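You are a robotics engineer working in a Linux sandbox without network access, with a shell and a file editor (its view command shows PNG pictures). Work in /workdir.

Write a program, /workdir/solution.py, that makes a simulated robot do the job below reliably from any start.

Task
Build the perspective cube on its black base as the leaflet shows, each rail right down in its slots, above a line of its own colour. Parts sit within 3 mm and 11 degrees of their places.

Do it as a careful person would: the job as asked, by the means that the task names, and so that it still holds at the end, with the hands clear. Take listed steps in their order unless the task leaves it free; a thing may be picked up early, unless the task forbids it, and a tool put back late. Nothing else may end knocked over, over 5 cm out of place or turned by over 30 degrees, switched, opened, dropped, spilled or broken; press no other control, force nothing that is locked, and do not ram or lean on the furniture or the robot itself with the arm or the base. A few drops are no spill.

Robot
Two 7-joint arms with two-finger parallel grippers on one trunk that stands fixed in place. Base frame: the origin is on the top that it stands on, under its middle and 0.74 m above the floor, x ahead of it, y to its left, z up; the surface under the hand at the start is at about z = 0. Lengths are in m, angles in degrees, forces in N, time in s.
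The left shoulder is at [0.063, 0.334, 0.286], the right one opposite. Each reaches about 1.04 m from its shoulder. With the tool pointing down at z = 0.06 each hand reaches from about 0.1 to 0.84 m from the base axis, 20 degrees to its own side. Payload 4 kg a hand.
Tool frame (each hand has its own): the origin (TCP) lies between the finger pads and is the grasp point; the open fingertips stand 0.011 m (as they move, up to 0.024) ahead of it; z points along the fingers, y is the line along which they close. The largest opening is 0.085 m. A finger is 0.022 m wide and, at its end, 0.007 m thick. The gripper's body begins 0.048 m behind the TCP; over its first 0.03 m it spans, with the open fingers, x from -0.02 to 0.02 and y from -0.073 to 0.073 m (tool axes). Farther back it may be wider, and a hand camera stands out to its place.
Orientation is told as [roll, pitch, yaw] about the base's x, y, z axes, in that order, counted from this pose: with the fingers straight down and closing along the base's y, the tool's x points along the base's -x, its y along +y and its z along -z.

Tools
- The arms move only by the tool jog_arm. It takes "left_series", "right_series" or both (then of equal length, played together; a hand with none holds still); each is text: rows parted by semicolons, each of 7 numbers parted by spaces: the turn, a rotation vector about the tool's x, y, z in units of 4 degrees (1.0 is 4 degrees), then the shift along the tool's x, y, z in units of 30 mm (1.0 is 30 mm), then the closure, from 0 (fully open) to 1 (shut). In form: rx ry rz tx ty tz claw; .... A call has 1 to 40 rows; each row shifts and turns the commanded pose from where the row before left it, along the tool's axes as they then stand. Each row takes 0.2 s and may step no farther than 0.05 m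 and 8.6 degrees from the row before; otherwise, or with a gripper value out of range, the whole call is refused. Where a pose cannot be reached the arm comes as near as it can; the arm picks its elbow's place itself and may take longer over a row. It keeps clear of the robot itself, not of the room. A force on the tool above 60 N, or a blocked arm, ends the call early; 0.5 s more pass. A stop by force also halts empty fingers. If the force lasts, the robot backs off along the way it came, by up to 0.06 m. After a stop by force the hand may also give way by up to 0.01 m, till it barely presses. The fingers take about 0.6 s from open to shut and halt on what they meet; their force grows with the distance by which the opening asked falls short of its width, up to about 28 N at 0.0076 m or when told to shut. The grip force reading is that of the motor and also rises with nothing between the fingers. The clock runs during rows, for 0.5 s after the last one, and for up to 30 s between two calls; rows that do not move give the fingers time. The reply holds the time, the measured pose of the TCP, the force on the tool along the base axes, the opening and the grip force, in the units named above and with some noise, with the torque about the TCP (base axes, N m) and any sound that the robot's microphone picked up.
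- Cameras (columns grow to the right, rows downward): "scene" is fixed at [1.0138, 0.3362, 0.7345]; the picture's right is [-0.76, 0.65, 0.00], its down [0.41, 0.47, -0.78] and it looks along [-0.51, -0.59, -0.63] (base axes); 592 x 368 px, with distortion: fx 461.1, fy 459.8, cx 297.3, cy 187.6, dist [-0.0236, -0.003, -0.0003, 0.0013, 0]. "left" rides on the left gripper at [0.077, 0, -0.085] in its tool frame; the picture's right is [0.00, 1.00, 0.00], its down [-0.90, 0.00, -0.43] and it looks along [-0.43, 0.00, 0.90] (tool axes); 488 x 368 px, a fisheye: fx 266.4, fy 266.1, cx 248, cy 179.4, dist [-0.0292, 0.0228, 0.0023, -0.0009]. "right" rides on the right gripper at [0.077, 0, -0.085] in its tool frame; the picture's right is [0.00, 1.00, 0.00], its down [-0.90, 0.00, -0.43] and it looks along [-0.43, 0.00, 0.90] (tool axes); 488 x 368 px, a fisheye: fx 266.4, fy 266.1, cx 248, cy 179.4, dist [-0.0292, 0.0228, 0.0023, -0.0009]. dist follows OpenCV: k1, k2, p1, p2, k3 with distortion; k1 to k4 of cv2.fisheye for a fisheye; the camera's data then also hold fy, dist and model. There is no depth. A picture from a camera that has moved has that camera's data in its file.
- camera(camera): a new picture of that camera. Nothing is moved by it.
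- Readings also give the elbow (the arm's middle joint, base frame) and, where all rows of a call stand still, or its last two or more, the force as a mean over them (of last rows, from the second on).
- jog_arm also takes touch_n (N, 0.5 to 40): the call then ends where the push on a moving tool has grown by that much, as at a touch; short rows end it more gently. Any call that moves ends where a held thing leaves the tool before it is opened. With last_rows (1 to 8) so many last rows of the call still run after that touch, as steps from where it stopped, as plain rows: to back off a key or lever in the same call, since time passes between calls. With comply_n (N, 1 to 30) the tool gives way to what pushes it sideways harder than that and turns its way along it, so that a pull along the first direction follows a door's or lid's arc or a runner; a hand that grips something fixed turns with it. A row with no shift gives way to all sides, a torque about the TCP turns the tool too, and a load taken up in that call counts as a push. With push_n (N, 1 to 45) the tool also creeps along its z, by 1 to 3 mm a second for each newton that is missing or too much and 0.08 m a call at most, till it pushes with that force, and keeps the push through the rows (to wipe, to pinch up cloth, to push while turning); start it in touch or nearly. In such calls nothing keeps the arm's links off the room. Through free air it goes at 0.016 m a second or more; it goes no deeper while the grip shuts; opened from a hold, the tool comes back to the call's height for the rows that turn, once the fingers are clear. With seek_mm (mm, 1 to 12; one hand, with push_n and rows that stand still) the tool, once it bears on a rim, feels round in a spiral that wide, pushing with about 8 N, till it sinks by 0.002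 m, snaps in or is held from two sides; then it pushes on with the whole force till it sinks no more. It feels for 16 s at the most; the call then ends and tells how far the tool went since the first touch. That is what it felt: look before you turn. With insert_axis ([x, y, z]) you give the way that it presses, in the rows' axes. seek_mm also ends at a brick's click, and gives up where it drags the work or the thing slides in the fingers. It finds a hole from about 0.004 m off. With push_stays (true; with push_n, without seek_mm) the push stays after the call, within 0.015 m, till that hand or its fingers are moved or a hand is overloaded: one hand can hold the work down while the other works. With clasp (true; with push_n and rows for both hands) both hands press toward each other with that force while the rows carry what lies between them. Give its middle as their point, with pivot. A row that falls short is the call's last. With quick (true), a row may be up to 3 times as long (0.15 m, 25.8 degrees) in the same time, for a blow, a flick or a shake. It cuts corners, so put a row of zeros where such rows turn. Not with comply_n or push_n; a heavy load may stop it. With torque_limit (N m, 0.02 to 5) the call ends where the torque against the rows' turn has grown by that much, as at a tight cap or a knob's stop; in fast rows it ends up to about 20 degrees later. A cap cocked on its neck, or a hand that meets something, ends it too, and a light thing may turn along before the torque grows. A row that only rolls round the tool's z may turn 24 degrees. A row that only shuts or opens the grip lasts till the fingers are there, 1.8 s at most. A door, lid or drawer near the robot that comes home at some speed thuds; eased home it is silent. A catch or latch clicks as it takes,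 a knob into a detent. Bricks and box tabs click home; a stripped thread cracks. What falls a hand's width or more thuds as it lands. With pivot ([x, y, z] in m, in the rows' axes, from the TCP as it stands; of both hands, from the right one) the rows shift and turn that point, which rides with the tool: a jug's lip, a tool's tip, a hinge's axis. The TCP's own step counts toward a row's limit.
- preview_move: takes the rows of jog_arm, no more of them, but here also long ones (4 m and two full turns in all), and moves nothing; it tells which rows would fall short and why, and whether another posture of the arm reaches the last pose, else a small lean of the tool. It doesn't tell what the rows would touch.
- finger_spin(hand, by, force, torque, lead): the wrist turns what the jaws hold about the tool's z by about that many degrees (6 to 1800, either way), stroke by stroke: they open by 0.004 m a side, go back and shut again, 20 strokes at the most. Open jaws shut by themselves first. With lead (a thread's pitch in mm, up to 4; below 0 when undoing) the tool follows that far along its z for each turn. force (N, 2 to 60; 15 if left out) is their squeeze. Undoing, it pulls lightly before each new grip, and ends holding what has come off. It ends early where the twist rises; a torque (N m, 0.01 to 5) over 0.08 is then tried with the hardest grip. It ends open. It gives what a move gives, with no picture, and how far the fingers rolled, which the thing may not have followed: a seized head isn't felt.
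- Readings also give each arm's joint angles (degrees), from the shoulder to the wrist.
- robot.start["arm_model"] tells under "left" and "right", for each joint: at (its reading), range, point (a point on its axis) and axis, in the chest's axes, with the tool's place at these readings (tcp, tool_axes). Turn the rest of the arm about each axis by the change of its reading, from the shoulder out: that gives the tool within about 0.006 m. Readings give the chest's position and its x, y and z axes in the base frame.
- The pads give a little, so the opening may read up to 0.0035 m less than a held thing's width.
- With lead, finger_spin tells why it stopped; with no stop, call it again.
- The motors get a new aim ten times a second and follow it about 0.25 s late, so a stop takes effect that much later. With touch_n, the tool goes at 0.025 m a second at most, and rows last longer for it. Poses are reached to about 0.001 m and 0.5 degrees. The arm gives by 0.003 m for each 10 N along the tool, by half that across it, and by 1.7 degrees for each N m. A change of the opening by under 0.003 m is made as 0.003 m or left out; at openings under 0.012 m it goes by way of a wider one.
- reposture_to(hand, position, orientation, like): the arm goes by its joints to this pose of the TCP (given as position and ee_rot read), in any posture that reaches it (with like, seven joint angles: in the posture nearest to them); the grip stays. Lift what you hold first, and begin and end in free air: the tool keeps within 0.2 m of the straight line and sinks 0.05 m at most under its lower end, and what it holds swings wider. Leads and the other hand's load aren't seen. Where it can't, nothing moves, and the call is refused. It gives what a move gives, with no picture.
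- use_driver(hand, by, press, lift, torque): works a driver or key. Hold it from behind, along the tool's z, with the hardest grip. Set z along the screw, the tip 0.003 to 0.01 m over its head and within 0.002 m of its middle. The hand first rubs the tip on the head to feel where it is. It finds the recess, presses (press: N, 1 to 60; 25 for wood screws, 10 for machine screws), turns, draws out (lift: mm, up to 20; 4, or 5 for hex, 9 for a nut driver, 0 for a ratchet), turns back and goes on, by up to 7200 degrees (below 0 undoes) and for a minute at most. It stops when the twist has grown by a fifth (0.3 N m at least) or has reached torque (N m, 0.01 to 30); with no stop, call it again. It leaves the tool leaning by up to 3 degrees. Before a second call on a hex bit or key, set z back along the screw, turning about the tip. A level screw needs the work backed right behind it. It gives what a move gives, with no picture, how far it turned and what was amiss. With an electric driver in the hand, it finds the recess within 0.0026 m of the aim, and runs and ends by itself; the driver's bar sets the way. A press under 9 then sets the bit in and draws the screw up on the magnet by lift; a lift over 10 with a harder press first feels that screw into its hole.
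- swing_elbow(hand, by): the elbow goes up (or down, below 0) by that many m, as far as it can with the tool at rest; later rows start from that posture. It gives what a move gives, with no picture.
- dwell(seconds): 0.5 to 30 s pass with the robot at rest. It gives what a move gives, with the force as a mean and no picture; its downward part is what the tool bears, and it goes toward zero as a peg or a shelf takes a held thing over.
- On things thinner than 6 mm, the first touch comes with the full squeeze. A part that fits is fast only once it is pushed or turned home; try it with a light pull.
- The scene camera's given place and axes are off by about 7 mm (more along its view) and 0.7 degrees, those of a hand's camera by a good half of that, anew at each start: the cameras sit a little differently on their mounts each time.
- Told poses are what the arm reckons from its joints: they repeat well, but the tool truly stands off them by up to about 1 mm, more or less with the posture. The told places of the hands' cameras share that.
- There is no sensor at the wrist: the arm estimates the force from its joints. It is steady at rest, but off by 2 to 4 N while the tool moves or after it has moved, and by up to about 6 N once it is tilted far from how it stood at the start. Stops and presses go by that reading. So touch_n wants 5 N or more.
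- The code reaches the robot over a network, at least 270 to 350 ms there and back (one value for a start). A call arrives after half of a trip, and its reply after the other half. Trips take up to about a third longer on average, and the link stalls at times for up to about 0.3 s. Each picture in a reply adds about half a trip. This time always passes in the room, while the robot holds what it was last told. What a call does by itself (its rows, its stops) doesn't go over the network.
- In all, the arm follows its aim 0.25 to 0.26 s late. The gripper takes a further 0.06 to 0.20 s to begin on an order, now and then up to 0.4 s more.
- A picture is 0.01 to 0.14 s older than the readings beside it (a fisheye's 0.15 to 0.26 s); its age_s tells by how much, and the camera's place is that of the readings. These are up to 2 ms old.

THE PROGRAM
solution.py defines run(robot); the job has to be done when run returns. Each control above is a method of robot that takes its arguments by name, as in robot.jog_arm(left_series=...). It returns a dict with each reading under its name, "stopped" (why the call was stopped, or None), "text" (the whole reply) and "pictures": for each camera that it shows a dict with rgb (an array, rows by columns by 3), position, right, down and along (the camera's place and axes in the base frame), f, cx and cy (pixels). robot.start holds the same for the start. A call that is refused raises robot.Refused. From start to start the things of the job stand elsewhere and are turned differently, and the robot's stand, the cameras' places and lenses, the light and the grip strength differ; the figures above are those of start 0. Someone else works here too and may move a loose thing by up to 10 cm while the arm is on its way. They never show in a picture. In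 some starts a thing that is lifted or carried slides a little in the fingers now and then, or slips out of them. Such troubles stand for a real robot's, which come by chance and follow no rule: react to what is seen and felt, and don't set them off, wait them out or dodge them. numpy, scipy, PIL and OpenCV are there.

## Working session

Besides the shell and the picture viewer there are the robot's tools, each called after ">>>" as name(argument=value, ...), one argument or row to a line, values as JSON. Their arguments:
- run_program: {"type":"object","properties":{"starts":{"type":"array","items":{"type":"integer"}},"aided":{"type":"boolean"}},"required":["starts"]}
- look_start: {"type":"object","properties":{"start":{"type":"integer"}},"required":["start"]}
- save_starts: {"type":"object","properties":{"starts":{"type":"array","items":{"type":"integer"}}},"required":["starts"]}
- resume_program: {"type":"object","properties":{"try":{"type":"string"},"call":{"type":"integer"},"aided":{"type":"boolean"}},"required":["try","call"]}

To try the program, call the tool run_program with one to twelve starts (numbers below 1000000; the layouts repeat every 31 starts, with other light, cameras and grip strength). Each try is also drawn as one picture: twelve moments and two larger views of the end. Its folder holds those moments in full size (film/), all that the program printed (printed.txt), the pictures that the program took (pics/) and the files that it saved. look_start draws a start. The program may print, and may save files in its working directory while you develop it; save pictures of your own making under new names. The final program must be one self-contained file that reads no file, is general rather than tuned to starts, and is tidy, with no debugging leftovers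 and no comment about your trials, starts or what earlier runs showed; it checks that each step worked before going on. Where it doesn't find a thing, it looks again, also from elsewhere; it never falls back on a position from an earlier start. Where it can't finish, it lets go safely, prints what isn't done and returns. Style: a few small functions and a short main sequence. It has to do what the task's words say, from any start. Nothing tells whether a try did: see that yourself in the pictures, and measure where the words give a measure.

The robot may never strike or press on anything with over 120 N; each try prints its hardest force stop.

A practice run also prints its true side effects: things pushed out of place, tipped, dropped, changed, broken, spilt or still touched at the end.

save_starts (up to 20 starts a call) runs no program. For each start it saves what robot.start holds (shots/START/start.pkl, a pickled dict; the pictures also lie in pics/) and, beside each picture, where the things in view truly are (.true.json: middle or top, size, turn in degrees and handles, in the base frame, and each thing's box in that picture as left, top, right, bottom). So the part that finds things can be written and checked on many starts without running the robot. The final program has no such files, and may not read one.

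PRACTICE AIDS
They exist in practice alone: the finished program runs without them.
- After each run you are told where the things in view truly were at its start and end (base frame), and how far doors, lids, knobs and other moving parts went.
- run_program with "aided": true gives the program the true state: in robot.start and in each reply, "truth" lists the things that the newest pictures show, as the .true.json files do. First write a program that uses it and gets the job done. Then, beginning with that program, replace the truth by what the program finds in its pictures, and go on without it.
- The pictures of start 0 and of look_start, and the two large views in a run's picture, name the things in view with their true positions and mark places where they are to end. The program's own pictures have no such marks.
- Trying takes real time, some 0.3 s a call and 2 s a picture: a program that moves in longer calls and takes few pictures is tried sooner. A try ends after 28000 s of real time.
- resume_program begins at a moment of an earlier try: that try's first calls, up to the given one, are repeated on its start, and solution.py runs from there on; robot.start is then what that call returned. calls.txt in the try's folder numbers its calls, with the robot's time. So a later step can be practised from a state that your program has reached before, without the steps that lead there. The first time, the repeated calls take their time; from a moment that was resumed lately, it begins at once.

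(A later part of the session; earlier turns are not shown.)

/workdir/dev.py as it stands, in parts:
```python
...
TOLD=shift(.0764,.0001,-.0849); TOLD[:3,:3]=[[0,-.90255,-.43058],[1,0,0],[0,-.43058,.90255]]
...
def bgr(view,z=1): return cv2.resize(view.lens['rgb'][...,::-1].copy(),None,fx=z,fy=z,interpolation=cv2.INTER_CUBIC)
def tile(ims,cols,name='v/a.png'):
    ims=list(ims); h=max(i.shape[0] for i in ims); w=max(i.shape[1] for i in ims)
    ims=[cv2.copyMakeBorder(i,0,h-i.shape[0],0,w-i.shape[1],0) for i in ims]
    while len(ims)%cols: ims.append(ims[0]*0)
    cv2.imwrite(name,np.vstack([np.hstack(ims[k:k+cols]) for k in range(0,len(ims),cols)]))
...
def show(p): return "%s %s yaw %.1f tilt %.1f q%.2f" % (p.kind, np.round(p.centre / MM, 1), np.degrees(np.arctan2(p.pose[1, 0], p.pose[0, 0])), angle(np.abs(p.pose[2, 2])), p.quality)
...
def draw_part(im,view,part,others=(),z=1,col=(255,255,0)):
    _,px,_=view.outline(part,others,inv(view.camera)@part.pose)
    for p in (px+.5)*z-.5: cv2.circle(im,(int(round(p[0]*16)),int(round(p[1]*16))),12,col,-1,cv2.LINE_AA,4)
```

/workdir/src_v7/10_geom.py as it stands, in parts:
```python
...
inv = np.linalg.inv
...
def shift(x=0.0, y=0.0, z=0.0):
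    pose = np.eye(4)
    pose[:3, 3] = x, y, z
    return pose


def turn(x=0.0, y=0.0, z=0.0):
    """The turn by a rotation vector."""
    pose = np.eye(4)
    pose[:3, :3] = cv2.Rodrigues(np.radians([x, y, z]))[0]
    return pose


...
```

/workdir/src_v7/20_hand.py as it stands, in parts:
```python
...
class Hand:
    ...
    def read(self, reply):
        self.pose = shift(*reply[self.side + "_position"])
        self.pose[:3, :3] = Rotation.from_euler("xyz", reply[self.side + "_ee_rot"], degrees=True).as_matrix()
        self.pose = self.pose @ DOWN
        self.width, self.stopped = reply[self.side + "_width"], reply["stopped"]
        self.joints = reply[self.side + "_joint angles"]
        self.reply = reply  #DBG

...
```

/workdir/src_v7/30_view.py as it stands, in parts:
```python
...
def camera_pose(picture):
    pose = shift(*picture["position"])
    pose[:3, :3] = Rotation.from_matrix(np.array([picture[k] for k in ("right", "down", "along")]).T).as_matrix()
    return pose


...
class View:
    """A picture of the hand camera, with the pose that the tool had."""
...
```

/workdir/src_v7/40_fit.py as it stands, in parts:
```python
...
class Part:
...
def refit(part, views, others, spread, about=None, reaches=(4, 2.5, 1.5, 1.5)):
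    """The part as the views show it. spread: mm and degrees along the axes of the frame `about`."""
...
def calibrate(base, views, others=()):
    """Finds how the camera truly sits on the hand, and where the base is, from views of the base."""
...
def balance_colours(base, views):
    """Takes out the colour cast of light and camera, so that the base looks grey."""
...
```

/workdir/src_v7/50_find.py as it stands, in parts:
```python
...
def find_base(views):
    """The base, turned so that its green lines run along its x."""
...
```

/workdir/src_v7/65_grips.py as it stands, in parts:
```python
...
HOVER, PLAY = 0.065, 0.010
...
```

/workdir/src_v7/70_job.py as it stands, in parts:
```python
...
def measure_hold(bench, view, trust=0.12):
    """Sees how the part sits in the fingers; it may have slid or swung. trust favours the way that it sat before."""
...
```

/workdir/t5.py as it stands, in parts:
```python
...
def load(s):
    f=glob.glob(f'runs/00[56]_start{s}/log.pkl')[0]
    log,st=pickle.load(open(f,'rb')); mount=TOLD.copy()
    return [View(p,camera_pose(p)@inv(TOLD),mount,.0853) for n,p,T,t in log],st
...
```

>>> run_program(
  starts=[140,141,142,143,144,145,146,147,148,149,150,151],
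)

```text
start 140: the program ran to its end; ended at 1156 s after 454 calls; force stops 0; side effects: none; picture: runs/027_start140/film.png
truly, at the start (base frame, m): corner block middle [0.471, -0.697, 0.029], turned 22.0 degrees; corner block middle [0.355, -0.682, 0.029], turned 5.0 degrees; corner block middle [0.267, -0.702, 0.029], turned -120.0 degrees; corner block middle [0.195, -0.682, 0.029], turned 174.0 degrees; corner block middle [0.472, 0.066, 0.029], turned -44.0 degrees; corner block middle [0.385, 0.069, 0.029], turned -26.0 degrees; corner block middle [0.275, 0.025, 0.029], turned 176.0 degrees; corner block middle [0.309, 0.19, 0.02], turned -160.0 degrees; red rail middle [0.445, -0.552, 0.018], turned -89.0 degrees; red rail middle [0.39, -0.552, 0.018], turned -92.0 degrees; red rail middle [0.335, -0.552, 0.018], turned -88.0 degrees; red rail middle [0.28, -0.552, 0.018], turned -91.0 degrees; green rail middle [0.445, -0.082, 0.018], turned -89.0 degrees; green rail middle [0.39, -0.082, 0.018], turned -92.0 degrees; green rail middle [0.335, -0.082, 0.018], turned -88.0 degrees; green rail middle [0.28, -0.082, 0.018], turned -91.0 degrees
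truly, at the end (base frame, m): corner block middle [0.375, -0.403, 0.047], turned 90.0 degrees; corner block middle [0.205, -0.403, 0.047], turned 0.0 degrees; corner block middle [0.375, -0.403, 0.217], turned 90.0 degrees; corner block middle [0.206, -0.403, 0.217], turned 0.0 degrees; corner block middle [0.206, -0.233, 0.217], turned -90.0 degrees; corner block middle [0.376, -0.233, 0.217], turned -180.0 degrees; corner block middle [0.376, -0.233, 0.047], turned 180.0 degrees; corner block middle [0.206, -0.233, 0.047], turned -90.0 degrees; red rail middle [0.375, -0.318, 0.047], turned 90.0 degrees; red rail middle [0.376, -0.318, 0.217], turned -90.0 degrees; red rail middle [0.206, -0.317, 0.047], turned 90.0 degrees; red rail middle [0.206, -0.318, 0.217], turned 90.0 degrees; green rail middle [0.29, -0.232, 0.047], turned 180.0 degrees; green rail middle [0.29, -0.403, 0.047], turned 0.0 degrees; green rail middle [0.291, -0.403, 0.217], turned 0.0 degrees; green rail middle [0.291, -0.233, 0.217], turned 0.0 degrees
Setback: the arm did not get there (stopped in row 6 (right hand): the held thing left the tool; the commanded pose is now the measured one)
Not done: nothing

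start 141: the program ran to its end; ended at 1056 s after 419 calls; force stops 0; side effects: none; picture: runs/027_start141/film.png
truly, at the start (base frame, m): corner block middle [0.451, -0.681, 0.029], turned 24.0 degrees; corner block middle [0.355, -0.682, 0.029], turned 5.0 degrees; corner block middle [0.289, -0.701, 0.029], turned -84.0 degrees; corner block middle [0.218, -0.69, 0.029], turned -109.0 degrees; corner block middle [0.478, 0.051, 0.029], turned 7.0 degrees; corner block middle [0.334, 0.075, 0.029], turned 72.0 degrees; corner block middle [0.267, 0.055, 0.029], turned -177.0 degrees; corner block middle [0.15, -0.085, 0.029], turned -97.0 degrees; red rail middle [0.445, -0.552, 0.018], turned -89.0 degrees; red rail middle [0.39, -0.552, 0.018], turned -92.0 degrees; red rail middle [0.335, -0.552, 0.018], turned -88.0 degrees; red rail middle [0.28, -0.552, 0.018], turned -91.0 degrees; green rail middle [0.445, -0.082, 0.018], turned -89.0 degrees; green rail middle [0.39, -0.082, 0.018], turned -92.0 degrees; green rail middle [0.335, -0.082, 0.018], turned -88.0 degrees; green rail middle [0.28, -0.082, 0.018], turned -91.0 degrees
truly, at the end (base frame, m): corner block middle [0.375, -0.402, 0.047], turned 90.0 degrees; corner block middle [0.206, -0.402, 0.047], turned 0.0 degrees; corner block middle [0.206, -0.232, 0.047], turned -90.0 degrees; corner block middle [0.207, -0.403, 0.217], turned 0.0 degrees; corner block middle [0.376, -0.232, 0.047], turned 180.0 degrees; corner block middle [0.376, -0.232, 0.217], turned -180.0 degrees; corner block middle [0.376, -0.402, 0.217], turned 90.0 degrees; corner block middle [0.206, -0.231, 0.217], turned -90.0 degrees; red rail middle [0.375, -0.317, 0.047], turned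 -90.0 degrees; red rail middle [0.376, -0.318, 0.217], turned -90.0 degrees; red rail middle [0.206, -0.316, 0.047], turned 90.0 degrees; red rail middle [0.206, -0.318, 0.217], turned 90.0 degrees; green rail middle [0.29, -0.402, 0.047], turned 0.0 degrees; green rail middle [0.29, -0.232, 0.047], turned -180.0 degrees; green rail middle [0.291, -0.403, 0.217], turned 0.0 degrees; green rail middle [0.291, -0.231, 0.217], turned 0.0 degrees
Not done: nothing

start 142: the program ran to its end; ended at 1123 s after 446 calls; force stops 0; side effects: none; picture: runs/027_start142/film.png
truly, at the start (base frame, m): corner block middle [0.49, -0.64, 0.029], turned -51.0 degrees; corner block middle [0.386, -0.617, 0.029], turned -32.0 degrees; corner block middle [0.325, -0.632, 0.029], turned 93.0 degrees; corner block middle [0.245, -0.632, 0.029], turned 174.0 degrees; corner block middle [0.497, 0.089, 0.029], turned -83.0 degrees; corner block middle [0.388, 0.096, 0.029], turned -8.0 degrees; corner block middle [0.325, 0.098, 0.029], turned -175.0 degrees; corner block middle [0.179, 0.127, 0.026], turned -82.0 degrees; red rail middle [0.495, -0.502, 0.018], turned -89.0 degrees; red rail middle [0.44, -0.502, 0.018], turned -92.0 degrees; red rail middle [0.385, -0.502, 0.018], turned -88.0 degrees; red rail middle [0.33, -0.502, 0.018], turned -91.0 degrees; green rail middle [0.495, -0.032, 0.018], turned -89.0 degrees; green rail middle [0.44, -0.032, 0.018], turned -92.0 degrees; green rail middle [0.385, -0.032, 0.018], turned -88.0 degrees; green rail middle [0.33, -0.032, 0.018], turned -91.0 degrees
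truly, at the end (base frame, m): corner block middle [0.256, -0.352, 0.047], turned -1.0 degrees; corner block middle [0.256, -0.351, 0.217], turned 0.0 degrees; corner block middle [0.425, -0.351, 0.047], turned 90.0 degrees; corner block middle [0.425, -0.352, 0.217], turned 90.0 degrees; corner block middle [0.425, -0.181, 0.047], turned -180.0 degrees; corner block middle [0.425, -0.181, 0.217], turned 180.0 degrees; corner block middle [0.256, -0.181, 0.047], turned -90.0 degrees; corner block middle [0.256, -0.18, 0.217], turned -90.0 degrees; red rail middle [0.425, -0.267, 0.217], turned -90.0 degrees; red rail middle [0.425, -0.266, 0.047], turned -90.0 degrees; red rail middle [0.256, -0.266, 0.047], turned 90.0 degrees; red rail middle [0.257, -0.266, 0.217], turned 90.0 degrees; green rail middle [0.341, -0.181, 0.047], turned 180.0 degrees; green rail middle [0.34, -0.351, 0.047], turned -180.0 degrees; green rail middle [0.34, -0.352, 0.217], turned 180.0 degrees; green rail middle [0.341, -0.181, 0.217], turned 180.0 degrees
Setback: the fingers did not get hold of the green part
Not done: nothing

start 143: the program ran to its end; ended at 1163 s after 449 calls; force stops 0; side effects: none; picture: runs/027_start143/film.png
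truly, at the start (base frame, m): corner block middle [0.596, -0.672, 0.026], turned -21.0 degrees; corner block middle [0.512, -0.666, 0.029], turned -119.0 degrees; corner block middle [0.229, -0.708, 0.026], turned -86.0 degrees; corner block middle [0.295, -0.682, 0.029], turned 174.0 degrees; corner block middle [0.479, 0.067, 0.029], turned 98.0 degrees; corner block middle [0.408, 0.049, 0.029], turned 110.0 degrees; corner block middle [0.342, 0.048, 0.029], turned -20.0 degrees; corner block middle [0.264, 0.079, 0.029], turned 92.0 degrees; red rail middle [0.545, -0.552, 0.018], turned -89.0 degrees; red rail middle [0.49, -0.552, 0.018], turned -92.0 degrees; red rail middle [0.435, -0.552, 0.018], turned -88.0 degrees; red rail middle [0.38, -0.552, 0.018], turned -91.0 degrees; green rail middle [0.545, -0.082, 0.018], turned -89.0 degrees; green rail middle [0.49, -0.082, 0.018], turned -92.0 degrees; green rail middle [0.435, -0.082, 0.018], turned -88.0 degrees; green rail middle [0.38, -0.082, 0.018], turned -91.0 degrees
truly, at the end (base frame, m): corner block middle [0.305, -0.231, 0.217], turned -90.0 degrees; corner block middle [0.305, -0.402, 0.047], turned 0.0 degrees; corner block middle [0.475, -0.232, 0.217], turned 180.0 degrees; corner block middle [0.306, -0.402, 0.217], turned 0.0 degrees; corner block middle [0.475, -0.232, 0.047], turned 180.0 degrees; corner block middle [0.476, -0.402, 0.047], turned 90.0 degrees; corner block middle [0.305, -0.232, 0.047], turned -90.0 degrees; corner block middle [0.476, -0.401, 0.217], turned 90.0 degrees; red rail middle [0.476, -0.316, 0.217], turned 90.0 degrees; red rail middle [0.305, -0.317, 0.047], turned 90.0 degrees; red rail middle [0.475, -0.316, 0.047], turned 90.0 degrees; red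 rail middle [0.306, -0.316, 0.217], turned 90.0 degrees; green rail middle [0.391, -0.232, 0.217], turned -180.0 degrees; green rail middle [0.391, -0.231, 0.047], turned -180.0 degrees; green rail middle [0.391, -0.402, 0.047], turned 0.0 degrees; green rail middle [0.391, -0.401, 0.217], turned -180.0 degrees
Setback: the fingers did not get hold of the block part
Not done: nothing

start 144: the program ran to its end; ended at 1233 s after 481 calls; force stops 0; side effects: none; picture: runs/027_start144/film.png
truly, at the start (base frame, m): corner block middle [0.574, -0.702, 0.029], turned 81.0 degrees; corner block middle [0.455, -0.682, 0.029], turned 5.0 degrees; corner block middle [0.375, -0.682, 0.029], turned 93.0 degrees; corner block middle [0.228, -0.691, 0.026], turned 142.0 degrees; corner block middle [0.535, 0.048, 0.029], turned -2.0 degrees; corner block middle [0.43, 0.033, 0.029], turned -3.0 degrees; corner block middle [0.326, 0.013, 0.029], turned -91.0 degrees; corner block middle [0.243, -0.002, 0.029], turned -57.0 degrees; red rail middle [0.545, -0.552, 0.018], turned -89.0 degrees; red rail middle [0.49, -0.552, 0.018], turned -92.0 degrees; red rail middle [0.435, -0.552, 0.018], turned -88.0 degrees; red rail middle [0.38, -0.552, 0.018], turned -91.0 degrees; green rail middle [0.545, -0.082, 0.018], turned -89.0 degrees; green rail middle [0.49, -0.082, 0.018], turned -92.0 degrees; green rail middle [0.435, -0.082, 0.018], turned -88.0 degrees; green rail middle [0.38, -0.082, 0.018], turned -91.0 degrees
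truly, at the end (base frame, m): corner block middle [0.306, -0.403, 0.217], turned 0.0 degrees; corner block middle [0.476, -0.403, 0.047], turned 90.0 degrees; corner block middle [0.306, -0.402, 0.047], turned 0.0 degrees; corner block middle [0.476, -0.232, 0.217], turned -180.0 degrees; corner block middle [0.306, -0.232, 0.047], turned -90.0 degrees; corner block middle [0.476, -0.232, 0.047], turned -180.0 degrees; corner block middle [0.477, -0.403, 0.217], turned 90.0 degrees; corner block middle [0.307, -0.232, 0.217], turned -90.0 degrees; red rail middle [0.477, -0.316, 0.217], turned -90.0 degrees; red rail middle [0.306, -0.318, 0.047], turned -90.0 degrees; red rail middle [0.476, -0.318, 0.047], turned 90.0 degrees; red rail middle [0.307, -0.318, 0.217], turned -91.0 degrees; green rail middle [0.392, -0.232, 0.217], turned -180.0 degrees; green rail middle [0.391, -0.233, 0.047], turned 180.0 degrees; green rail middle [0.391, -0.402, 0.047], turned 0.0 degrees; green rail middle [0.392, -0.402, 0.217], turned 180.0 degrees
Setback: the arm did not get there (stopped in row 5 (right hand): the held thing left the tool; the commanded pose is now the measured one)
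Setback: the arm did not get there (stopped in row 4 (right hand): the held thing left the tool; the commanded pose is now the measured one)
Not done: nothing

start 145: the program ran to its end; ended at 1068 s after 418 calls; force stops 0; side effects: none; picture: runs/027_start145/film.png
truly, at the start (base frame, m): corner block middle [0.414, -0.669, 0.029], turned -72.0 degrees; corner block middle [0.34, -0.705, 0.029], turned -65.0 degrees; corner block middle [0.273, -0.703, 0.029], turned 45.0 degrees; corner block middle [0.195, -0.682, 0.029], turned 174.0 degrees; corner block middle [0.472, 0.042, 0.029], turned 102.0 degrees; corner block middle [0.355, 0.048, 0.029], turned -86.0 degrees; corner block middle [0.257, 0.055, 0.029], turned -168.0 degrees; corner block middle [0.324, 0.164, 0.02], turned 96.0 degrees; red rail middle [0.445, -0.552, 0.018], turned -89.0 degrees; red rail middle [0.39, -0.552, 0.018], turned -92.0 degrees; red rail middle [0.335, -0.552, 0.018], turned -88.0 degrees; red rail middle [0.28, -0.552, 0.018], turned -91.0 degrees; green rail middle [0.445, -0.082, 0.018], turned -89.0 degrees; green rail middle [0.39, -0.082, 0.018], turned -92.0 degrees; green rail middle [0.335, -0.082, 0.018], turned -88.0 degrees; green rail middle [0.28, -0.082, 0.018], turned -91.0 degrees
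truly, at the end (base frame, m): corner block middle [0.375, -0.401, 0.047], turned 90.0 degrees; corner block middle [0.376, -0.401, 0.217], turned 90.0 degrees; corner block middle [0.206, -0.232, 0.217], turned -90.0 degrees; corner block middle [0.206, -0.403, 0.217], turned 0.0 degrees; corner block middle [0.205, -0.402, 0.047], turned 0.0 degrees; corner block middle [0.376, -0.232, 0.047], turned -180.0 degrees; corner block middle [0.377, -0.231, 0.217], turned 180.0 degrees; corner block middle [0.206, -0.232, 0.047], turned -90.0 degrees; red rail middle [0.206, -0.316, 0.047], turned 90.0 degrees; red rail middle [0.376, -0.317, 0.047], turned -90.0 degrees; red rail middle [0.377, -0.316, 0.217], turned 90.0 degrees; red rail middle [0.206, -0.318, 0.217], turned -90.0 degrees; green rail middle [0.291, -0.232, 0.047], turned 0.0 degrees; green rail middle [0.291, -0.402, 0.047], turned 0.0 degrees; green rail middle [0.291, -0.402, 0.217], turned 1.0 degrees; green rail middle [0.292, -0.232, 0.217], turned 0.0 degrees
Not done: nothing

start 146: the program ran to its end; ended at 1005 s after 411 calls; force stops 0; side effects: none; picture: runs/027_start146/film.png
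truly, at the start (base frame, m): corner block middle [0.485, -0.632, 0.029], turned -90.0 degrees; corner block middle [0.425, -0.654, 0.029], turned 157.0 degrees; corner block middle [0.356, -0.623, 0.029], turned -10.0 degrees; corner block middle [0.245, -0.632, 0.029], turned 174.0 degrees; corner block middle [0.463, 0.101, 0.029], turned 101.0 degrees; corner block middle [0.392, 0.097, 0.029], turned 61.0 degrees; corner block middle [0.325, 0.098, 0.029], turned -175.0 degrees; corner block middle [0.204, 0.216, 0.02], turned -119.0 degrees; red rail middle [0.495, -0.502, 0.018], turned -89.0 degrees; red rail middle [0.44, -0.502, 0.018], turned -92.0 degrees; red rail middle [0.385, -0.502, 0.018], turned -88.0 degrees; red rail middle [0.33, -0.502, 0.018], turned -91.0 degrees; green rail middle [0.495, -0.032, 0.018], turned -89.0 degrees; green rail middle [0.44, -0.032, 0.018], turned -92.0 degrees; green rail middle [0.385, -0.032, 0.018], turned -88.0 degrees; green rail middle [0.33, -0.032, 0.018], turned -91.0 degrees
truly, at the end (base frame, m): corner block middle [0.425, -0.351, 0.217], turned 90.0 degrees; corner block middle [0.255, -0.18, 0.217], turned -90.0 degrees; corner block middle [0.255, -0.352, 0.047], turned 0.0 degrees; corner block middle [0.255, -0.352, 0.217], turned 0.0 degrees; corner block middle [0.425, -0.181, 0.047], turned 180.0 degrees; corner block middle [0.425, -0.351, 0.047], turned 91.0 degrees; corner block middle [0.255, -0.181, 0.047], turned -90.0 degrees; corner block middle [0.424, -0.18, 0.217], turned -180.0 degrees; red rail middle [0.425, -0.266, 0.047], turned -90.0 degrees; red rail middle [0.255, -0.266, 0.047], turned -90.0 degrees; red rail middle [0.425, -0.265, 0.217], turned -90.0 degrees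; red rail middle [0.255, -0.266, 0.217], turned 90.0 degrees; green rail middle [0.34, -0.181, 0.217], turned -180.0 degrees; green rail middle [0.34, -0.181, 0.047], turned 180.0 degrees; green rail middle [0.34, -0.351, 0.047], turned -180.0 degrees; green rail middle [0.341, -0.351, 0.217], turned -180.0 degrees
Not done: nothing

start 147: the program ran to its end; ended at 1118 s after 454 calls; force stops 0; side effects: none; picture: runs/027_start147/film.png
truly, at the start (base frame, m): corner block middle [0.535, -0.682, 0.029], turned -90.0 degrees; corner block middle [0.479, -0.714, 0.029], turned 87.0 degrees; corner block middle [0.325, -0.703, 0.029], turned 158.0 degrees; corner block middle [0.225, -0.693, 0.025], turned -179.0 degrees; corner block middle [0.578, 0.035, 0.029], turned -135.0 degrees; corner block middle [0.455, 0.048, 0.029], turned -86.0 degrees; corner block middle [0.34, 0.052, 0.029], turned -136.0 degrees; corner block middle [0.244, 0.024, 0.029], turned 134.0 degrees; red rail middle [0.545, -0.552, 0.018], turned -89.0 degrees; red rail middle [0.49, -0.552, 0.018], turned -92.0 degrees; red rail middle [0.435, -0.552, 0.018], turned -88.0 degrees; red rail middle [0.38, -0.552, 0.018], turned -91.0 degrees; green rail middle [0.545, -0.082, 0.018], turned -89.0 degrees; green rail middle [0.49, -0.082, 0.018], turned -92.0 degrees; green rail middle [0.435, -0.082, 0.018], turned -88.0 degrees; green rail middle [0.38, -0.082, 0.018], turned -91.0 degrees
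truly, at the end (base frame, m): corner block middle [0.307, -0.404, 0.217], turned 0.0 degrees; corner block middle [0.477, -0.403, 0.047], turned 90.0 degrees; corner block middle [0.307, -0.403, 0.047], turned 0.0 degrees; corner block middle [0.307, -0.233, 0.217], turned -90.0 degrees; corner block middle [0.477, -0.403, 0.217], turned 90.0 degrees; corner block middle [0.477, -0.232, 0.047], turned -180.0 degrees; corner block middle [0.306, -0.233, 0.047], turned -91.0 degrees; corner block middle [0.477, -0.232, 0.217], turned -180.0 degrees; red rail middle [0.477, -0.318, 0.047], turned 90.0 degrees; red rail middle [0.478, -0.317, 0.217], turned -90.0 degrees; red rail middle [0.307, -0.319, 0.047], turned 90.0 degrees; red rail middle [0.307, -0.319, 0.217], turned 90.0 degrees; green rail middle [0.392, -0.232, 0.217], turned -180.0 degrees; green rail middle [0.392, -0.233, 0.047], turned -180.0 degrees; green rail middle [0.392, -0.403, 0.047], turned -180.0 degrees; green rail middle [0.393, -0.404, 0.217], turned -180.0 degrees
Setback: the fingers did not get hold of the block part
Not done: nothing

start 148: the program ran to its end; ended at 1015 s after 410 calls; force stops 0; side effects: none; picture: runs/027_start148/film.png
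truly, at the start (base frame, m): corner block middle [0.468, -0.686, 0.029], turned 50.0 degrees; corner block middle [0.355, -0.682, 0.029], turned 5.0 degrees; corner block middle [0.287, -0.664, 0.029], turned 3.0 degrees; corner block middle [0.195, -0.682, 0.029], turned 174.0 degrees; corner block middle [0.444, 0.073, 0.029], turned -88.0 degrees; corner block middle [0.376, 0.038, 0.029], turned 137.0 degrees; corner block middle [0.307, 0.039, 0.029], turned 37.0 degrees; corner block middle [0.213, 0.16, 0.02], turned 91.0 degrees; red rail middle [0.445, -0.552, 0.018], turned -89.0 degrees; red rail middle [0.39, -0.552, 0.018], turned -92.0 degrees; red rail middle [0.335, -0.552, 0.018], turned -88.0 degrees; red rail middle [0.28, -0.552, 0.018], turned -91.0 degrees; green rail middle [0.445, -0.082, 0.018], turned -89.0 degrees; green rail middle [0.39, -0.082, 0.018], turned -92.0 degrees; green rail middle [0.335, -0.082, 0.018], turned -88.0 degrees; green rail middle [0.28, -0.082, 0.018], turned -91.0 degrees
truly, at the end (base frame, m): corner block middle [0.376, -0.402, 0.217], turned 90.0 degrees; corner block middle [0.205, -0.402, 0.047], turned 0.0 degrees; corner block middle [0.376, -0.402, 0.047], turned 90.0 degrees; corner block middle [0.206, -0.402, 0.217], turned 0.0 degrees; corner block middle [0.376, -0.232, 0.047], turned 180.0 degrees; corner block middle [0.376, -0.232, 0.217], turned -180.0 degrees; corner block middle [0.205, -0.232, 0.047], turned -90.0 degrees; corner block middle [0.206, -0.231, 0.217], turned -90.0 degrees; red rail middle [0.205, -0.316, 0.047], turned -90.0 degrees; red rail middle [0.376, -0.317, 0.047], turned 90.0 degrees; red rail middle [0.377, -0.317, 0.217], turned 90.0 degrees; red rail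 middle [0.206, -0.317, 0.217], turned 90.0 degrees; green rail middle [0.29, -0.232, 0.047], turned 0.0 degrees; green rail middle [0.291, -0.402, 0.047], turned 0.0 degrees; green rail middle [0.291, -0.402, 0.217], turned 0.0 degrees; green rail middle [0.292, -0.232, 0.217], turned 0.0 degrees
Not done: nothing

start 149: the program ran to its end; ended at 1087 s after 443 calls; force stops 0; side effects: none; picture: runs/027_start149/film.png
truly, at the start (base frame, m): corner block middle [0.435, -0.682, 0.029], turned -90.0 degrees; corner block middle [0.347, -0.707, 0.029], turned 53.0 degrees; corner block middle [0.275, -0.682, 0.029], turned 93.0 degrees; corner block middle [0.195, -0.682, 0.029], turned 174.0 degrees; corner block middle [0.468, 0.036, 0.029], turned -2.0 degrees; corner block middle [0.406, 0.076, 0.029], turned 177.0 degrees; corner block middle [0.233, 0.021, 0.029], turned 101.0 degrees; corner block middle [0.274, 0.164, 0.02], turned -64.0 degrees; red rail middle [0.445, -0.552, 0.018], turned -89.0 degrees; red rail middle [0.39, -0.552, 0.018], turned -92.0 degrees; red rail middle [0.335, -0.552, 0.018], turned -88.0 degrees; red rail middle [0.28, -0.552, 0.018], turned -91.0 degrees; green rail middle [0.445, -0.082, 0.018], turned -89.0 degrees; green rail middle [0.39, -0.082, 0.018], turned -92.0 degrees; green rail middle [0.335, -0.082, 0.018], turned -88.0 degrees; green rail middle [0.28, -0.082, 0.018], turned -91.0 degrees
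truly, at the end (base frame, m): corner block middle [0.208, -0.23, 0.217], turned -90.0 degrees; corner block middle [0.377, -0.401, 0.217], turned 90.0 degrees; corner block middle [0.376, -0.401, 0.047], turned 90.0 degrees; corner block middle [0.207, -0.231, 0.047], turned -90.0 degrees; corner block middle [0.377, -0.232, 0.047], turned 179.0 degrees; corner block middle [0.206, -0.401, 0.047], turned 0.0 degrees; corner block middle [0.377, -0.231, 0.217], turned 180.0 degrees; red rail middle [0.376, -0.316, 0.047], turned -90.0 degrees; red rail middle [0.206, -0.315, 0.047], turned 90.0 degrees; red rail middle [0.378, -0.316, 0.217], turned -90.0 degrees; red rail middle [0.208, -0.316, 0.217], turned 90.0 degrees; green rail middle [0.292, -0.231, 0.047], turned -180.0 degrees; green rail middle [0.292, -0.401, 0.047], turned 0.0 degrees; green rail middle [0.293, -0.401, 0.217], turned 180.0 degrees; green rail middle [0.293, -0.231, 0.217], turned 0.0 degrees; blue post middle [0.207, -0.231, 0.132], turned -180.0 degrees
Setback: the block part is no longer there
Not done: nothing

start 150: the program ran to its end; ended at 1171 s after 454 calls; force stops 0; side effects: none; picture: runs/027_start150/film.png
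truly, at the start (base frame, m): corner block middle [0.591, -0.701, 0.027], turned 125.0 degrees; corner block middle [0.455, -0.682, 0.029], turned 5.0 degrees; corner block middle [0.358, -0.704, 0.029], turned 135.0 degrees; corner block middle [0.225, -0.689, 0.025], turned 87.0 degrees; corner block middle [0.58, 0.045, 0.029], turned 6.0 degrees; corner block middle [0.455, 0.048, 0.029], turned -86.0 degrees; corner block middle [0.375, 0.048, 0.029], turned -175.0 degrees; corner block middle [0.215, 0.008, 0.025], turned 158.0 degrees; red rail middle [0.545, -0.552, 0.018], turned -89.0 degrees; red rail middle [0.49, -0.552, 0.018], turned -92.0 degrees; red rail middle [0.435, -0.552, 0.018], turned -88.0 degrees; red rail middle [0.38, -0.552, 0.018], turned -91.0 degrees; green rail middle [0.545, -0.082, 0.018], turned -89.0 degrees; green rail middle [0.49, -0.082, 0.018], turned -92.0 degrees; green rail middle [0.435, -0.082, 0.018], turned -88.0 degrees; green rail middle [0.38, -0.082, 0.018], turned -91.0 degrees
truly, at the end (base frame, m): corner block middle [0.306, -0.231, 0.217], turned -90.0 degrees; corner block middle [0.305, -0.402, 0.047], turned 0.0 degrees; corner block middle [0.306, -0.401, 0.217], turned 0.0 degrees; corner block middle [0.476, -0.232, 0.217], turned -180.0 degrees; corner block middle [0.476, -0.402, 0.047], turned 90.0 degrees; corner block middle [0.475, -0.232, 0.047], turned -180.0 degrees; corner block middle [0.306, -0.232, 0.047], turned -90.0 degrees; corner block middle [0.476, -0.402, 0.217], turned 90.0 degrees; red rail middle [0.476, -0.316, 0.217], turned 90.0 degrees; red rail middle [0.306, -0.317, 0.047], turned 90.0 degrees; red rail middle [0.475, -0.317, 0.047], turned 90.0 degrees; red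 rail middle [0.306, -0.316, 0.217], turned 90.0 degrees; green rail middle [0.391, -0.232, 0.217], turned 180.0 degrees; green rail middle [0.39, -0.232, 0.047], turned -180.0 degrees; green rail middle [0.391, -0.402, 0.047], turned 180.0 degrees; green rail middle [0.392, -0.401, 0.217], turned 180.0 degrees
Setback: the fingers did not get hold of the block part
Not done: nothing

start 151: the program ran to its end; ended at 2948 s after 1222 calls; force stops 0; side effects: none; picture: runs/027_start151/film.png
truly, at the start (base frame, m): corner block middle [0.467, -0.677, 0.029], turned 6.0 degrees; corner block middle [0.34, -0.666, 0.029], turned 81.0 degrees; corner block middle [0.275, -0.682, 0.029], turned 93.0 degrees; corner block middle [0.117, -0.69, 0.025], turned 44.0 degrees; corner block middle [0.409, 0.065, 0.029], turned -119.0 degrees; corner block middle [0.341, 0.052, 0.029], turned -174.0 degrees; corner block middle [0.264, 0.073, 0.029], turned -29.0 degrees; corner block middle [0.142, -0.058, 0.029], turned 163.0 degrees; red rail middle [0.445, -0.552, 0.018], turned -89.0 degrees; red rail middle [0.39, -0.552, 0.018], turned -92.0 degrees; red rail middle [0.335, -0.552, 0.018], turned -88.0 degrees; red rail middle [0.28, -0.552, 0.018], turned -91.0 degrees; green rail middle [0.445, -0.082, 0.018], turned -89.0 degrees; green rail middle [0.39, -0.082, 0.018], turned -92.0 degrees; green rail middle [0.335, -0.082, 0.018], turned -88.0 degrees; green rail middle [0.28, -0.082, 0.018], turned -91.0 degrees
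truly, at the end (base frame, m): corner block middle [0.2, -0.424, 0.047], turned 0.0 degrees; corner block middle [0.356, -0.664, 0.029], turned 91.0 degrees; corner block middle [0.37, -0.411, 0.047], turned 94.0 degrees; corner block middle [0.313, -0.682, 0.029], turned 0.0 degrees; corner block middle [0.392, -0.553, 0.029], turned 31.0 degrees; corner block middle [0.446, -0.079, 0.029], turned 91.0 degrees; corner block middle [0.187, -0.254, 0.047], turned -86.0 degrees; corner block middle [0.142, -0.058, 0.029], turned 163.0 degrees; red rail middle [0.468, -0.676, 0.024], turned 90.0 degrees; red rail middle [0.263, 0.073, 0.026], turned 120.0 degrees; red rail middle [0.335, -0.552, 0.018], turned -88.0 degrees; red rail middle [0.28, -0.552, 0.018], turned -91.0 degrees; green rail middle [0.271, -0.249, 0.042], turned 3.0 degrees; green rail middle [0.285, -0.418, 0.047], turned 5.0 degrees; green rail middle [0.335, -0.082, 0.018], turned -88.0 degrees; green rail middle [0.28, -0.082, 0.018], turned -91.0 degrees
Setback: bottom red rail 2 is not seen in its place
Setback: the red part is no longer there
Setback: bottom red rail 2 does not go in
Setback: the hand has no room as it holds the block part
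Setback: the hand has no room as it holds the block part
Setback: the hand has no room as it holds the block part
Setback: the hand has no room as it holds the block part
Setback: the hand has no room as it holds the block part
Setback: the hand has no room as it holds the block part
Setback: the hand has no room as it holds the block part
Setback: the hand has no room as it holds the block part
Setback: the hand has no room as it holds the block part
Setback: the hand has no room as it holds the block part
Setback: the hand has no room as it holds the block part
Setback: the hand has no room as it holds the block part
Setback: the hand has no room as it holds the block part
Setback: the hand has no room as it holds the block part
Not done: bottom block 3, bottom red rail 1, bottom red rail 2, post 1, post 2, post 3, post 4, top block 1, top block 2, top block 3, top block 4, top green rail 1, top green rail 2, top red rail 1, top red rail 2
```

View /workdir/runs/027_start151/film.png

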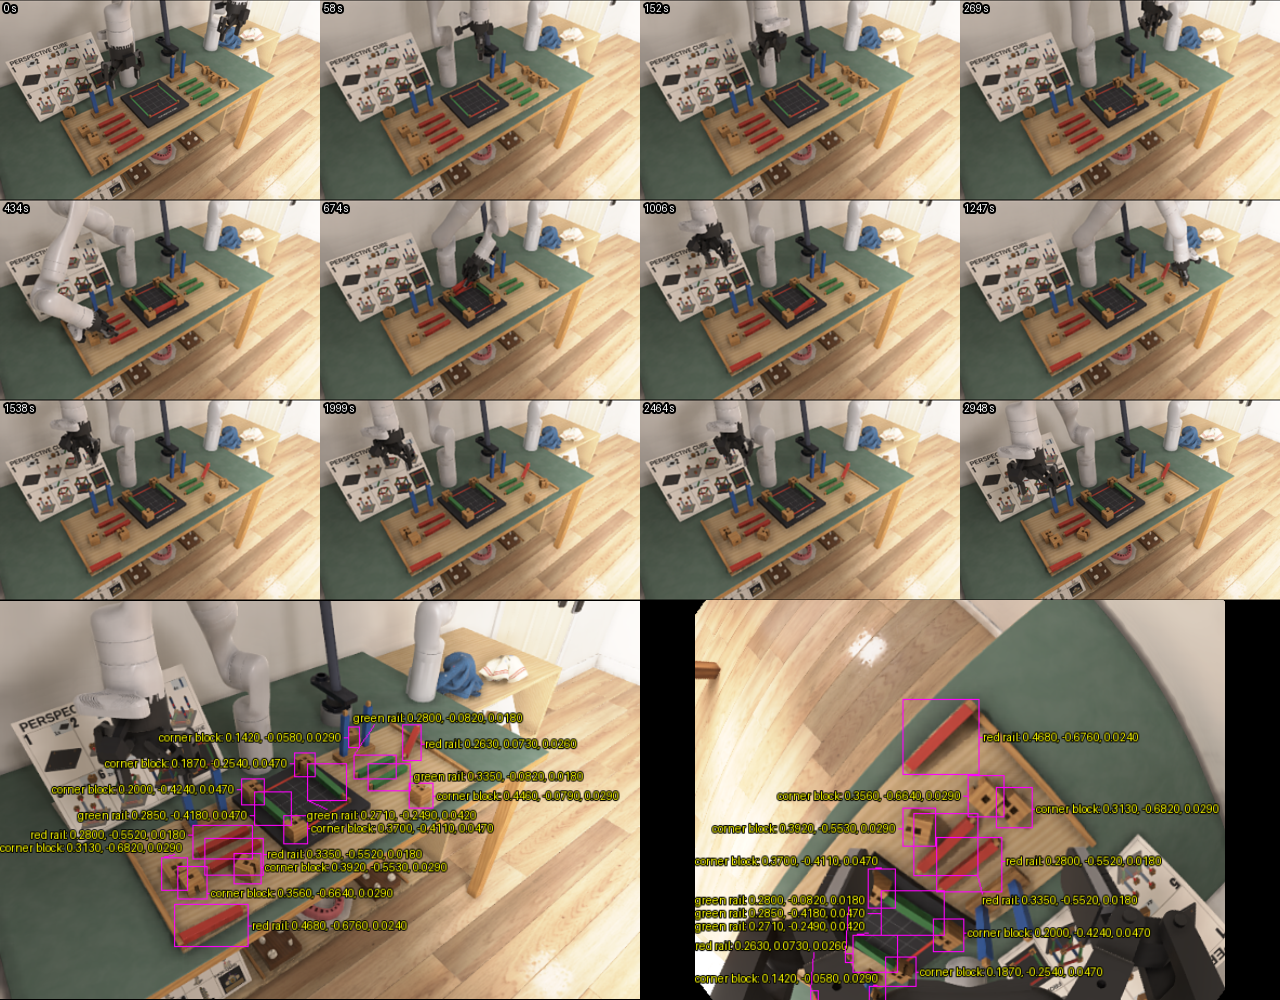

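```bash
cd /workdir; cmp solution.py final_v3.py; d=runs/027_start151; ls $d; ls $d/pics | grep png | sort -n | head -100 | tr '\n' ' '; echo; grep camera $d/calls.txt | head -90 | awk '{printf "%s@%s ", $1, $2}'; echo; f=$(ls $d/pics/*.json | sed -n 5p); cat $f | tr -d ' \n' | cut -c1-700
```

```text
calls.txt
film
film.png
pics
printed.txt
solution.py
000_left.png 000_right.png 000_scene.png 008_right.png 011_right.png 013_right.png 016_right.png 018_right.png 021_right.png 023_right.png 026_right.png 028_right.png 031_right.png 034_right.png 036_right.png 039_right.png 041_right.png 044_right.png 051_right.png 059_right.png 066_right.png 071_right.png 079_right.png 086_right.png 092_right.png 100_right.png 106_right.png 111_right.png 119_right.png 125_right.png 130_right.png 137_right.png 147_right.png 152_right.png 159_right.png 168_right.png 173_right.png 180_right.png 190_right.png 194_right.png 201_right.png 211_right.png 221_right.png 230_right.png 237_right.png 239_right.png 241_right.png 243_right.png 245_right.png 247_right.png 249_right.png 251_right.png 254_right.png 256_right.png 260_right.png 268_right.png 270_right.png 272_right.png 274_right.png 276_right.png 278_right.png 280_right.png 283_right.png 285_right.png 287_right.png 291_right.png 298_right.png 306_right.png 316_right.png 325_right.png 337_right.png 343_right.png 349_right.png 351_right.png 353_right.png 355_right.png 357_right.png 359_right.png 361_right.png 363_right.png 365_right.png 367_right.png 372_right.png 378_right.png 391_right.png 397_right.png 404_right.png 406_right.png 408_right.png 410_right.png 412_right.png 414_right.png 416_right.png 418_right.png 420_right.png 422_right.png 427_right.png 433_right.png 440_right.png 448_right.png 
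6@20.1 8@23.0 10@26.1 12@29.3 14@32.3 16@35.3 18@38.6 20@41.8 22@45.0 24@48.3 26@58.0 28@62.2 30@65.7 32@69.3 34@73.5 39@117.8 45@133.5 51@144.3 55@158.6 61@173.7 67@184.2 72@199.4 78@213.9 84@224.7 88@236.1 94@252.5 100@263.4 104@279.6 110@295.2 119@312.2 123@329.4 129@345.0 138@362.1 142@382.7 148@397.3 157@414.8 161@432.3 167@450.7 176@467.8 185@486.0 194@503.2 200@518.3 202@521.4 204@524.4 206@527.7 208@530.8 210@534.4 212@537.6 214@540.8 216@544.1 218@547.4 222@569.0 229@584.8 231@587.8 233@590.9 235@594.0 237@597.0 239@599.9 241@603.2 243@606.5 245@609.7 247@612.9 251@631.0 257@648.9 265@663.5 274@680.8 283@697.9 294@724.5 300@734.7 305@749.2 307@752.2 309@755.2 311@758.4 313@761.6 315@764.9 317@768.2 319@771.5 321@774.9 323@778.2 327@821.4 333@836.6 345@876.7 351@887.2 357@904.8 359@907.9 361@911.0 363@914.2 365@917.2 367@920.2 369@923.5 
{"position":[0.4225,-0.5625,0.4043],"right":[-0.5339,-0.8456,0.0026],"down":[-0.7605,0.4816,0.4355],"along":[-0.3695,0.2305,-0.9002],"f":266.4,"cx":248.0,"cy":179.4,"fy":266.1,"dist":[-0.0292,0.0228,0.0023,-0.0009],"model":"fisheye","age_s":0.233}
```

```bash
cd /workdir && python3 - <<'EOF'
import cv2, numpy as np, json
d='runs/027_start151/pics/'
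ns=['190','194','201','211','221','230']
ims=[cv2.imread(d+n+'_right.png') for n in ns]
for n,im in zip(ns,ims):
    cv2.putText(im,n,(5,20),0,.7,(255,255,0),2); j=json.load(open(d+n+'_right.json')); print(n,j['position'],j['along'])
cv2.imwrite('v/a.png',np.vstack([np.hstack(ims[:3]),np.hstack(ims[3:])]))
EOF
sed -n 161,196p runs/027_start151/calls.txt | awk '{printf "%s@%s:%s ", $1, $2, substr($4,1,3)}'
```

```text
190 [0.3765, -0.2427, 0.2131] [-0.0015, -0.4293, -0.9032]
194 [0.3834, -0.7131, 0.1162] [0.0314, 0.8706, -0.4909]
201 [0.2056, -0.2013, 0.1447] [0.0009, -0.8706, -0.492]
211 [0.2074, -0.203, 0.1448] [-0.0028, -0.8698, -0.4934]
221 [0.2087, -0.2023, 0.1444] [-0.0077, -0.8706, -0.4918]
230 [0.2071, -0.1926, 0.1603] [-0.0015, -0.8688, -0.4953]
161@432.3:cam 162@434.4:jog 163@438.9:jog 164@440.8:jog 165@443.0:jog 166@450.3:jog 167@450.7:cam 168@453.3:jog 169@455.2:jog 170@456.7:jog 171@459.6:jog 172@461.2:jog 173@463.0:jog 174@465.1:jog 175@467.4:jog 176@467.8:cam 177@470.4:jog 178@472.3:jog 179@474.2:jog 180@477.3:jog 181@478.7:jog 182@481.0:jog 183@483.3:jog 184@485.6:jog 185@486.0:cam 186@488.6:jog 187@490.5:jog 188@492.0:jog 189@495.0:jog 190@496.4:jog 191@498.8:jog 192@500.7:jog 193@502.8:jog 194@503.2:cam 195@504.9:jog 196@509.0:jog 
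```

View /workdir/v/a.png

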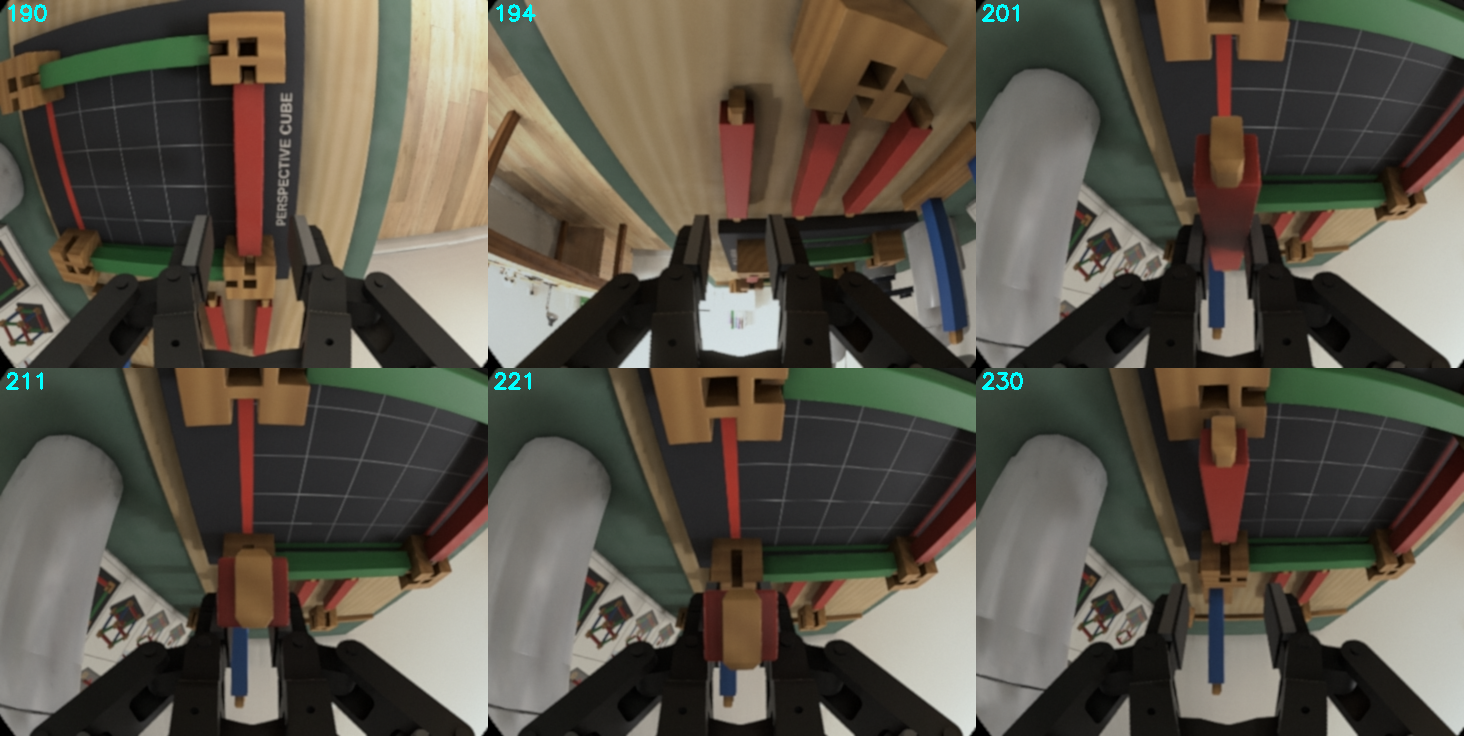

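```bash
cd /workdir && cat > raw.py <<'EOF'
exec(open('/workdir/dev.py').read())
import json
class Raw:
    """views of a try that has no log"""
    def __init__(s,d):
        s.d=f'/workdir/runs/{d}/pics/'; s.ns=sorted((f.split('/')[-1][:-10] for f in glob.glob(s.d+'*_right.png')),key=int)[1:]
        s.mount=TOLD.copy(); s.balance=np.ones(3,np.float32)
        V=[s.view(n,.085) for n in s.ns[:15]]; s.base=find_base(V[:10]); calibrate(s.base,V[:10]); calibrate(s.base,V); balance_colours(s.base,V[:10])
    def view(s,n,w=.018):
        p=json.load(open(s.d+n+'_right.json')); p['rgb']=cv2.imread(s.d+n+'_right.png')[...,::-1].copy()
        return View(p,camera_pose(p)@inv(TOLD),s.mount,s.balance,w)
EOF
cat > t48.py <<'EOF'
exec(open('/workdir/raw.py').read())
r=Raw('027_start151'); print(show(r.base))
def note(*a): print(*a)
class B: pass
ims=[]
v=r.view('194',.028)
part=refit(Part('red',shift(.39,-.552,.018)@turn(z=-92)),[v],[],(4,4,1,.3,.3,4)); print(show(part))
b=B(); b.held=part; b.in_hand=inv(v.tool@shift(z=HOVER))@part.pose; b.in_hand[1,3]=0; print(b.in_hand)
for n in ('201','211','221'):
    v=r.view(n); im=bgr(v,3); draw_part(im,v,Part('red',v.tool@b.in_hand),z=3,col=(0,255,255))
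    measure_hold(b,v,.12 if n=='201' else 0); draw_part(im,v,part,z=3); print(show(part))
    ims.append(im[270:960,540:960])
tile(ims,3)
EOF
OMP_NUM_THREADS=1 python3 t48.py
```

```text
base [ 290. -317.   27.] yaw 0.0 tilt 0.0 q0.76
red [ 390.1 -550.5   16.8] yaw -92.2 tilt 0.1 q0.69
[[ 0.82  0.   -0.57  0.  ]
 [ 0.   -1.   -0.    0.  ]
 [-0.57  0.   -0.82  0.02]
 [ 0.    0.    0.    1.  ]]
hold q0.43 (0.43) slid [ 0.37 -0.02 -2.49] [-0.1  -0.33 -0.21] 
red [ 205.5 -324.8  100.2] yaw 90.1 tilt 0.4 q0.69
hold q0.09 (0.05) slid [ 1.05  0.17 -1.51] [ 0.19 17.42  0.08] 
red [ 207.  -326.5  100.1] yaw 90.0 tilt 0.3 q0.69
hold q0.10 (0.03) slid [-1.42  0.09 -6.58] [ 0.15 20.62  0.07] 
red [ 207.5 -325.8   99.9] yaw 89.7 tilt 0.4 q0.69
```

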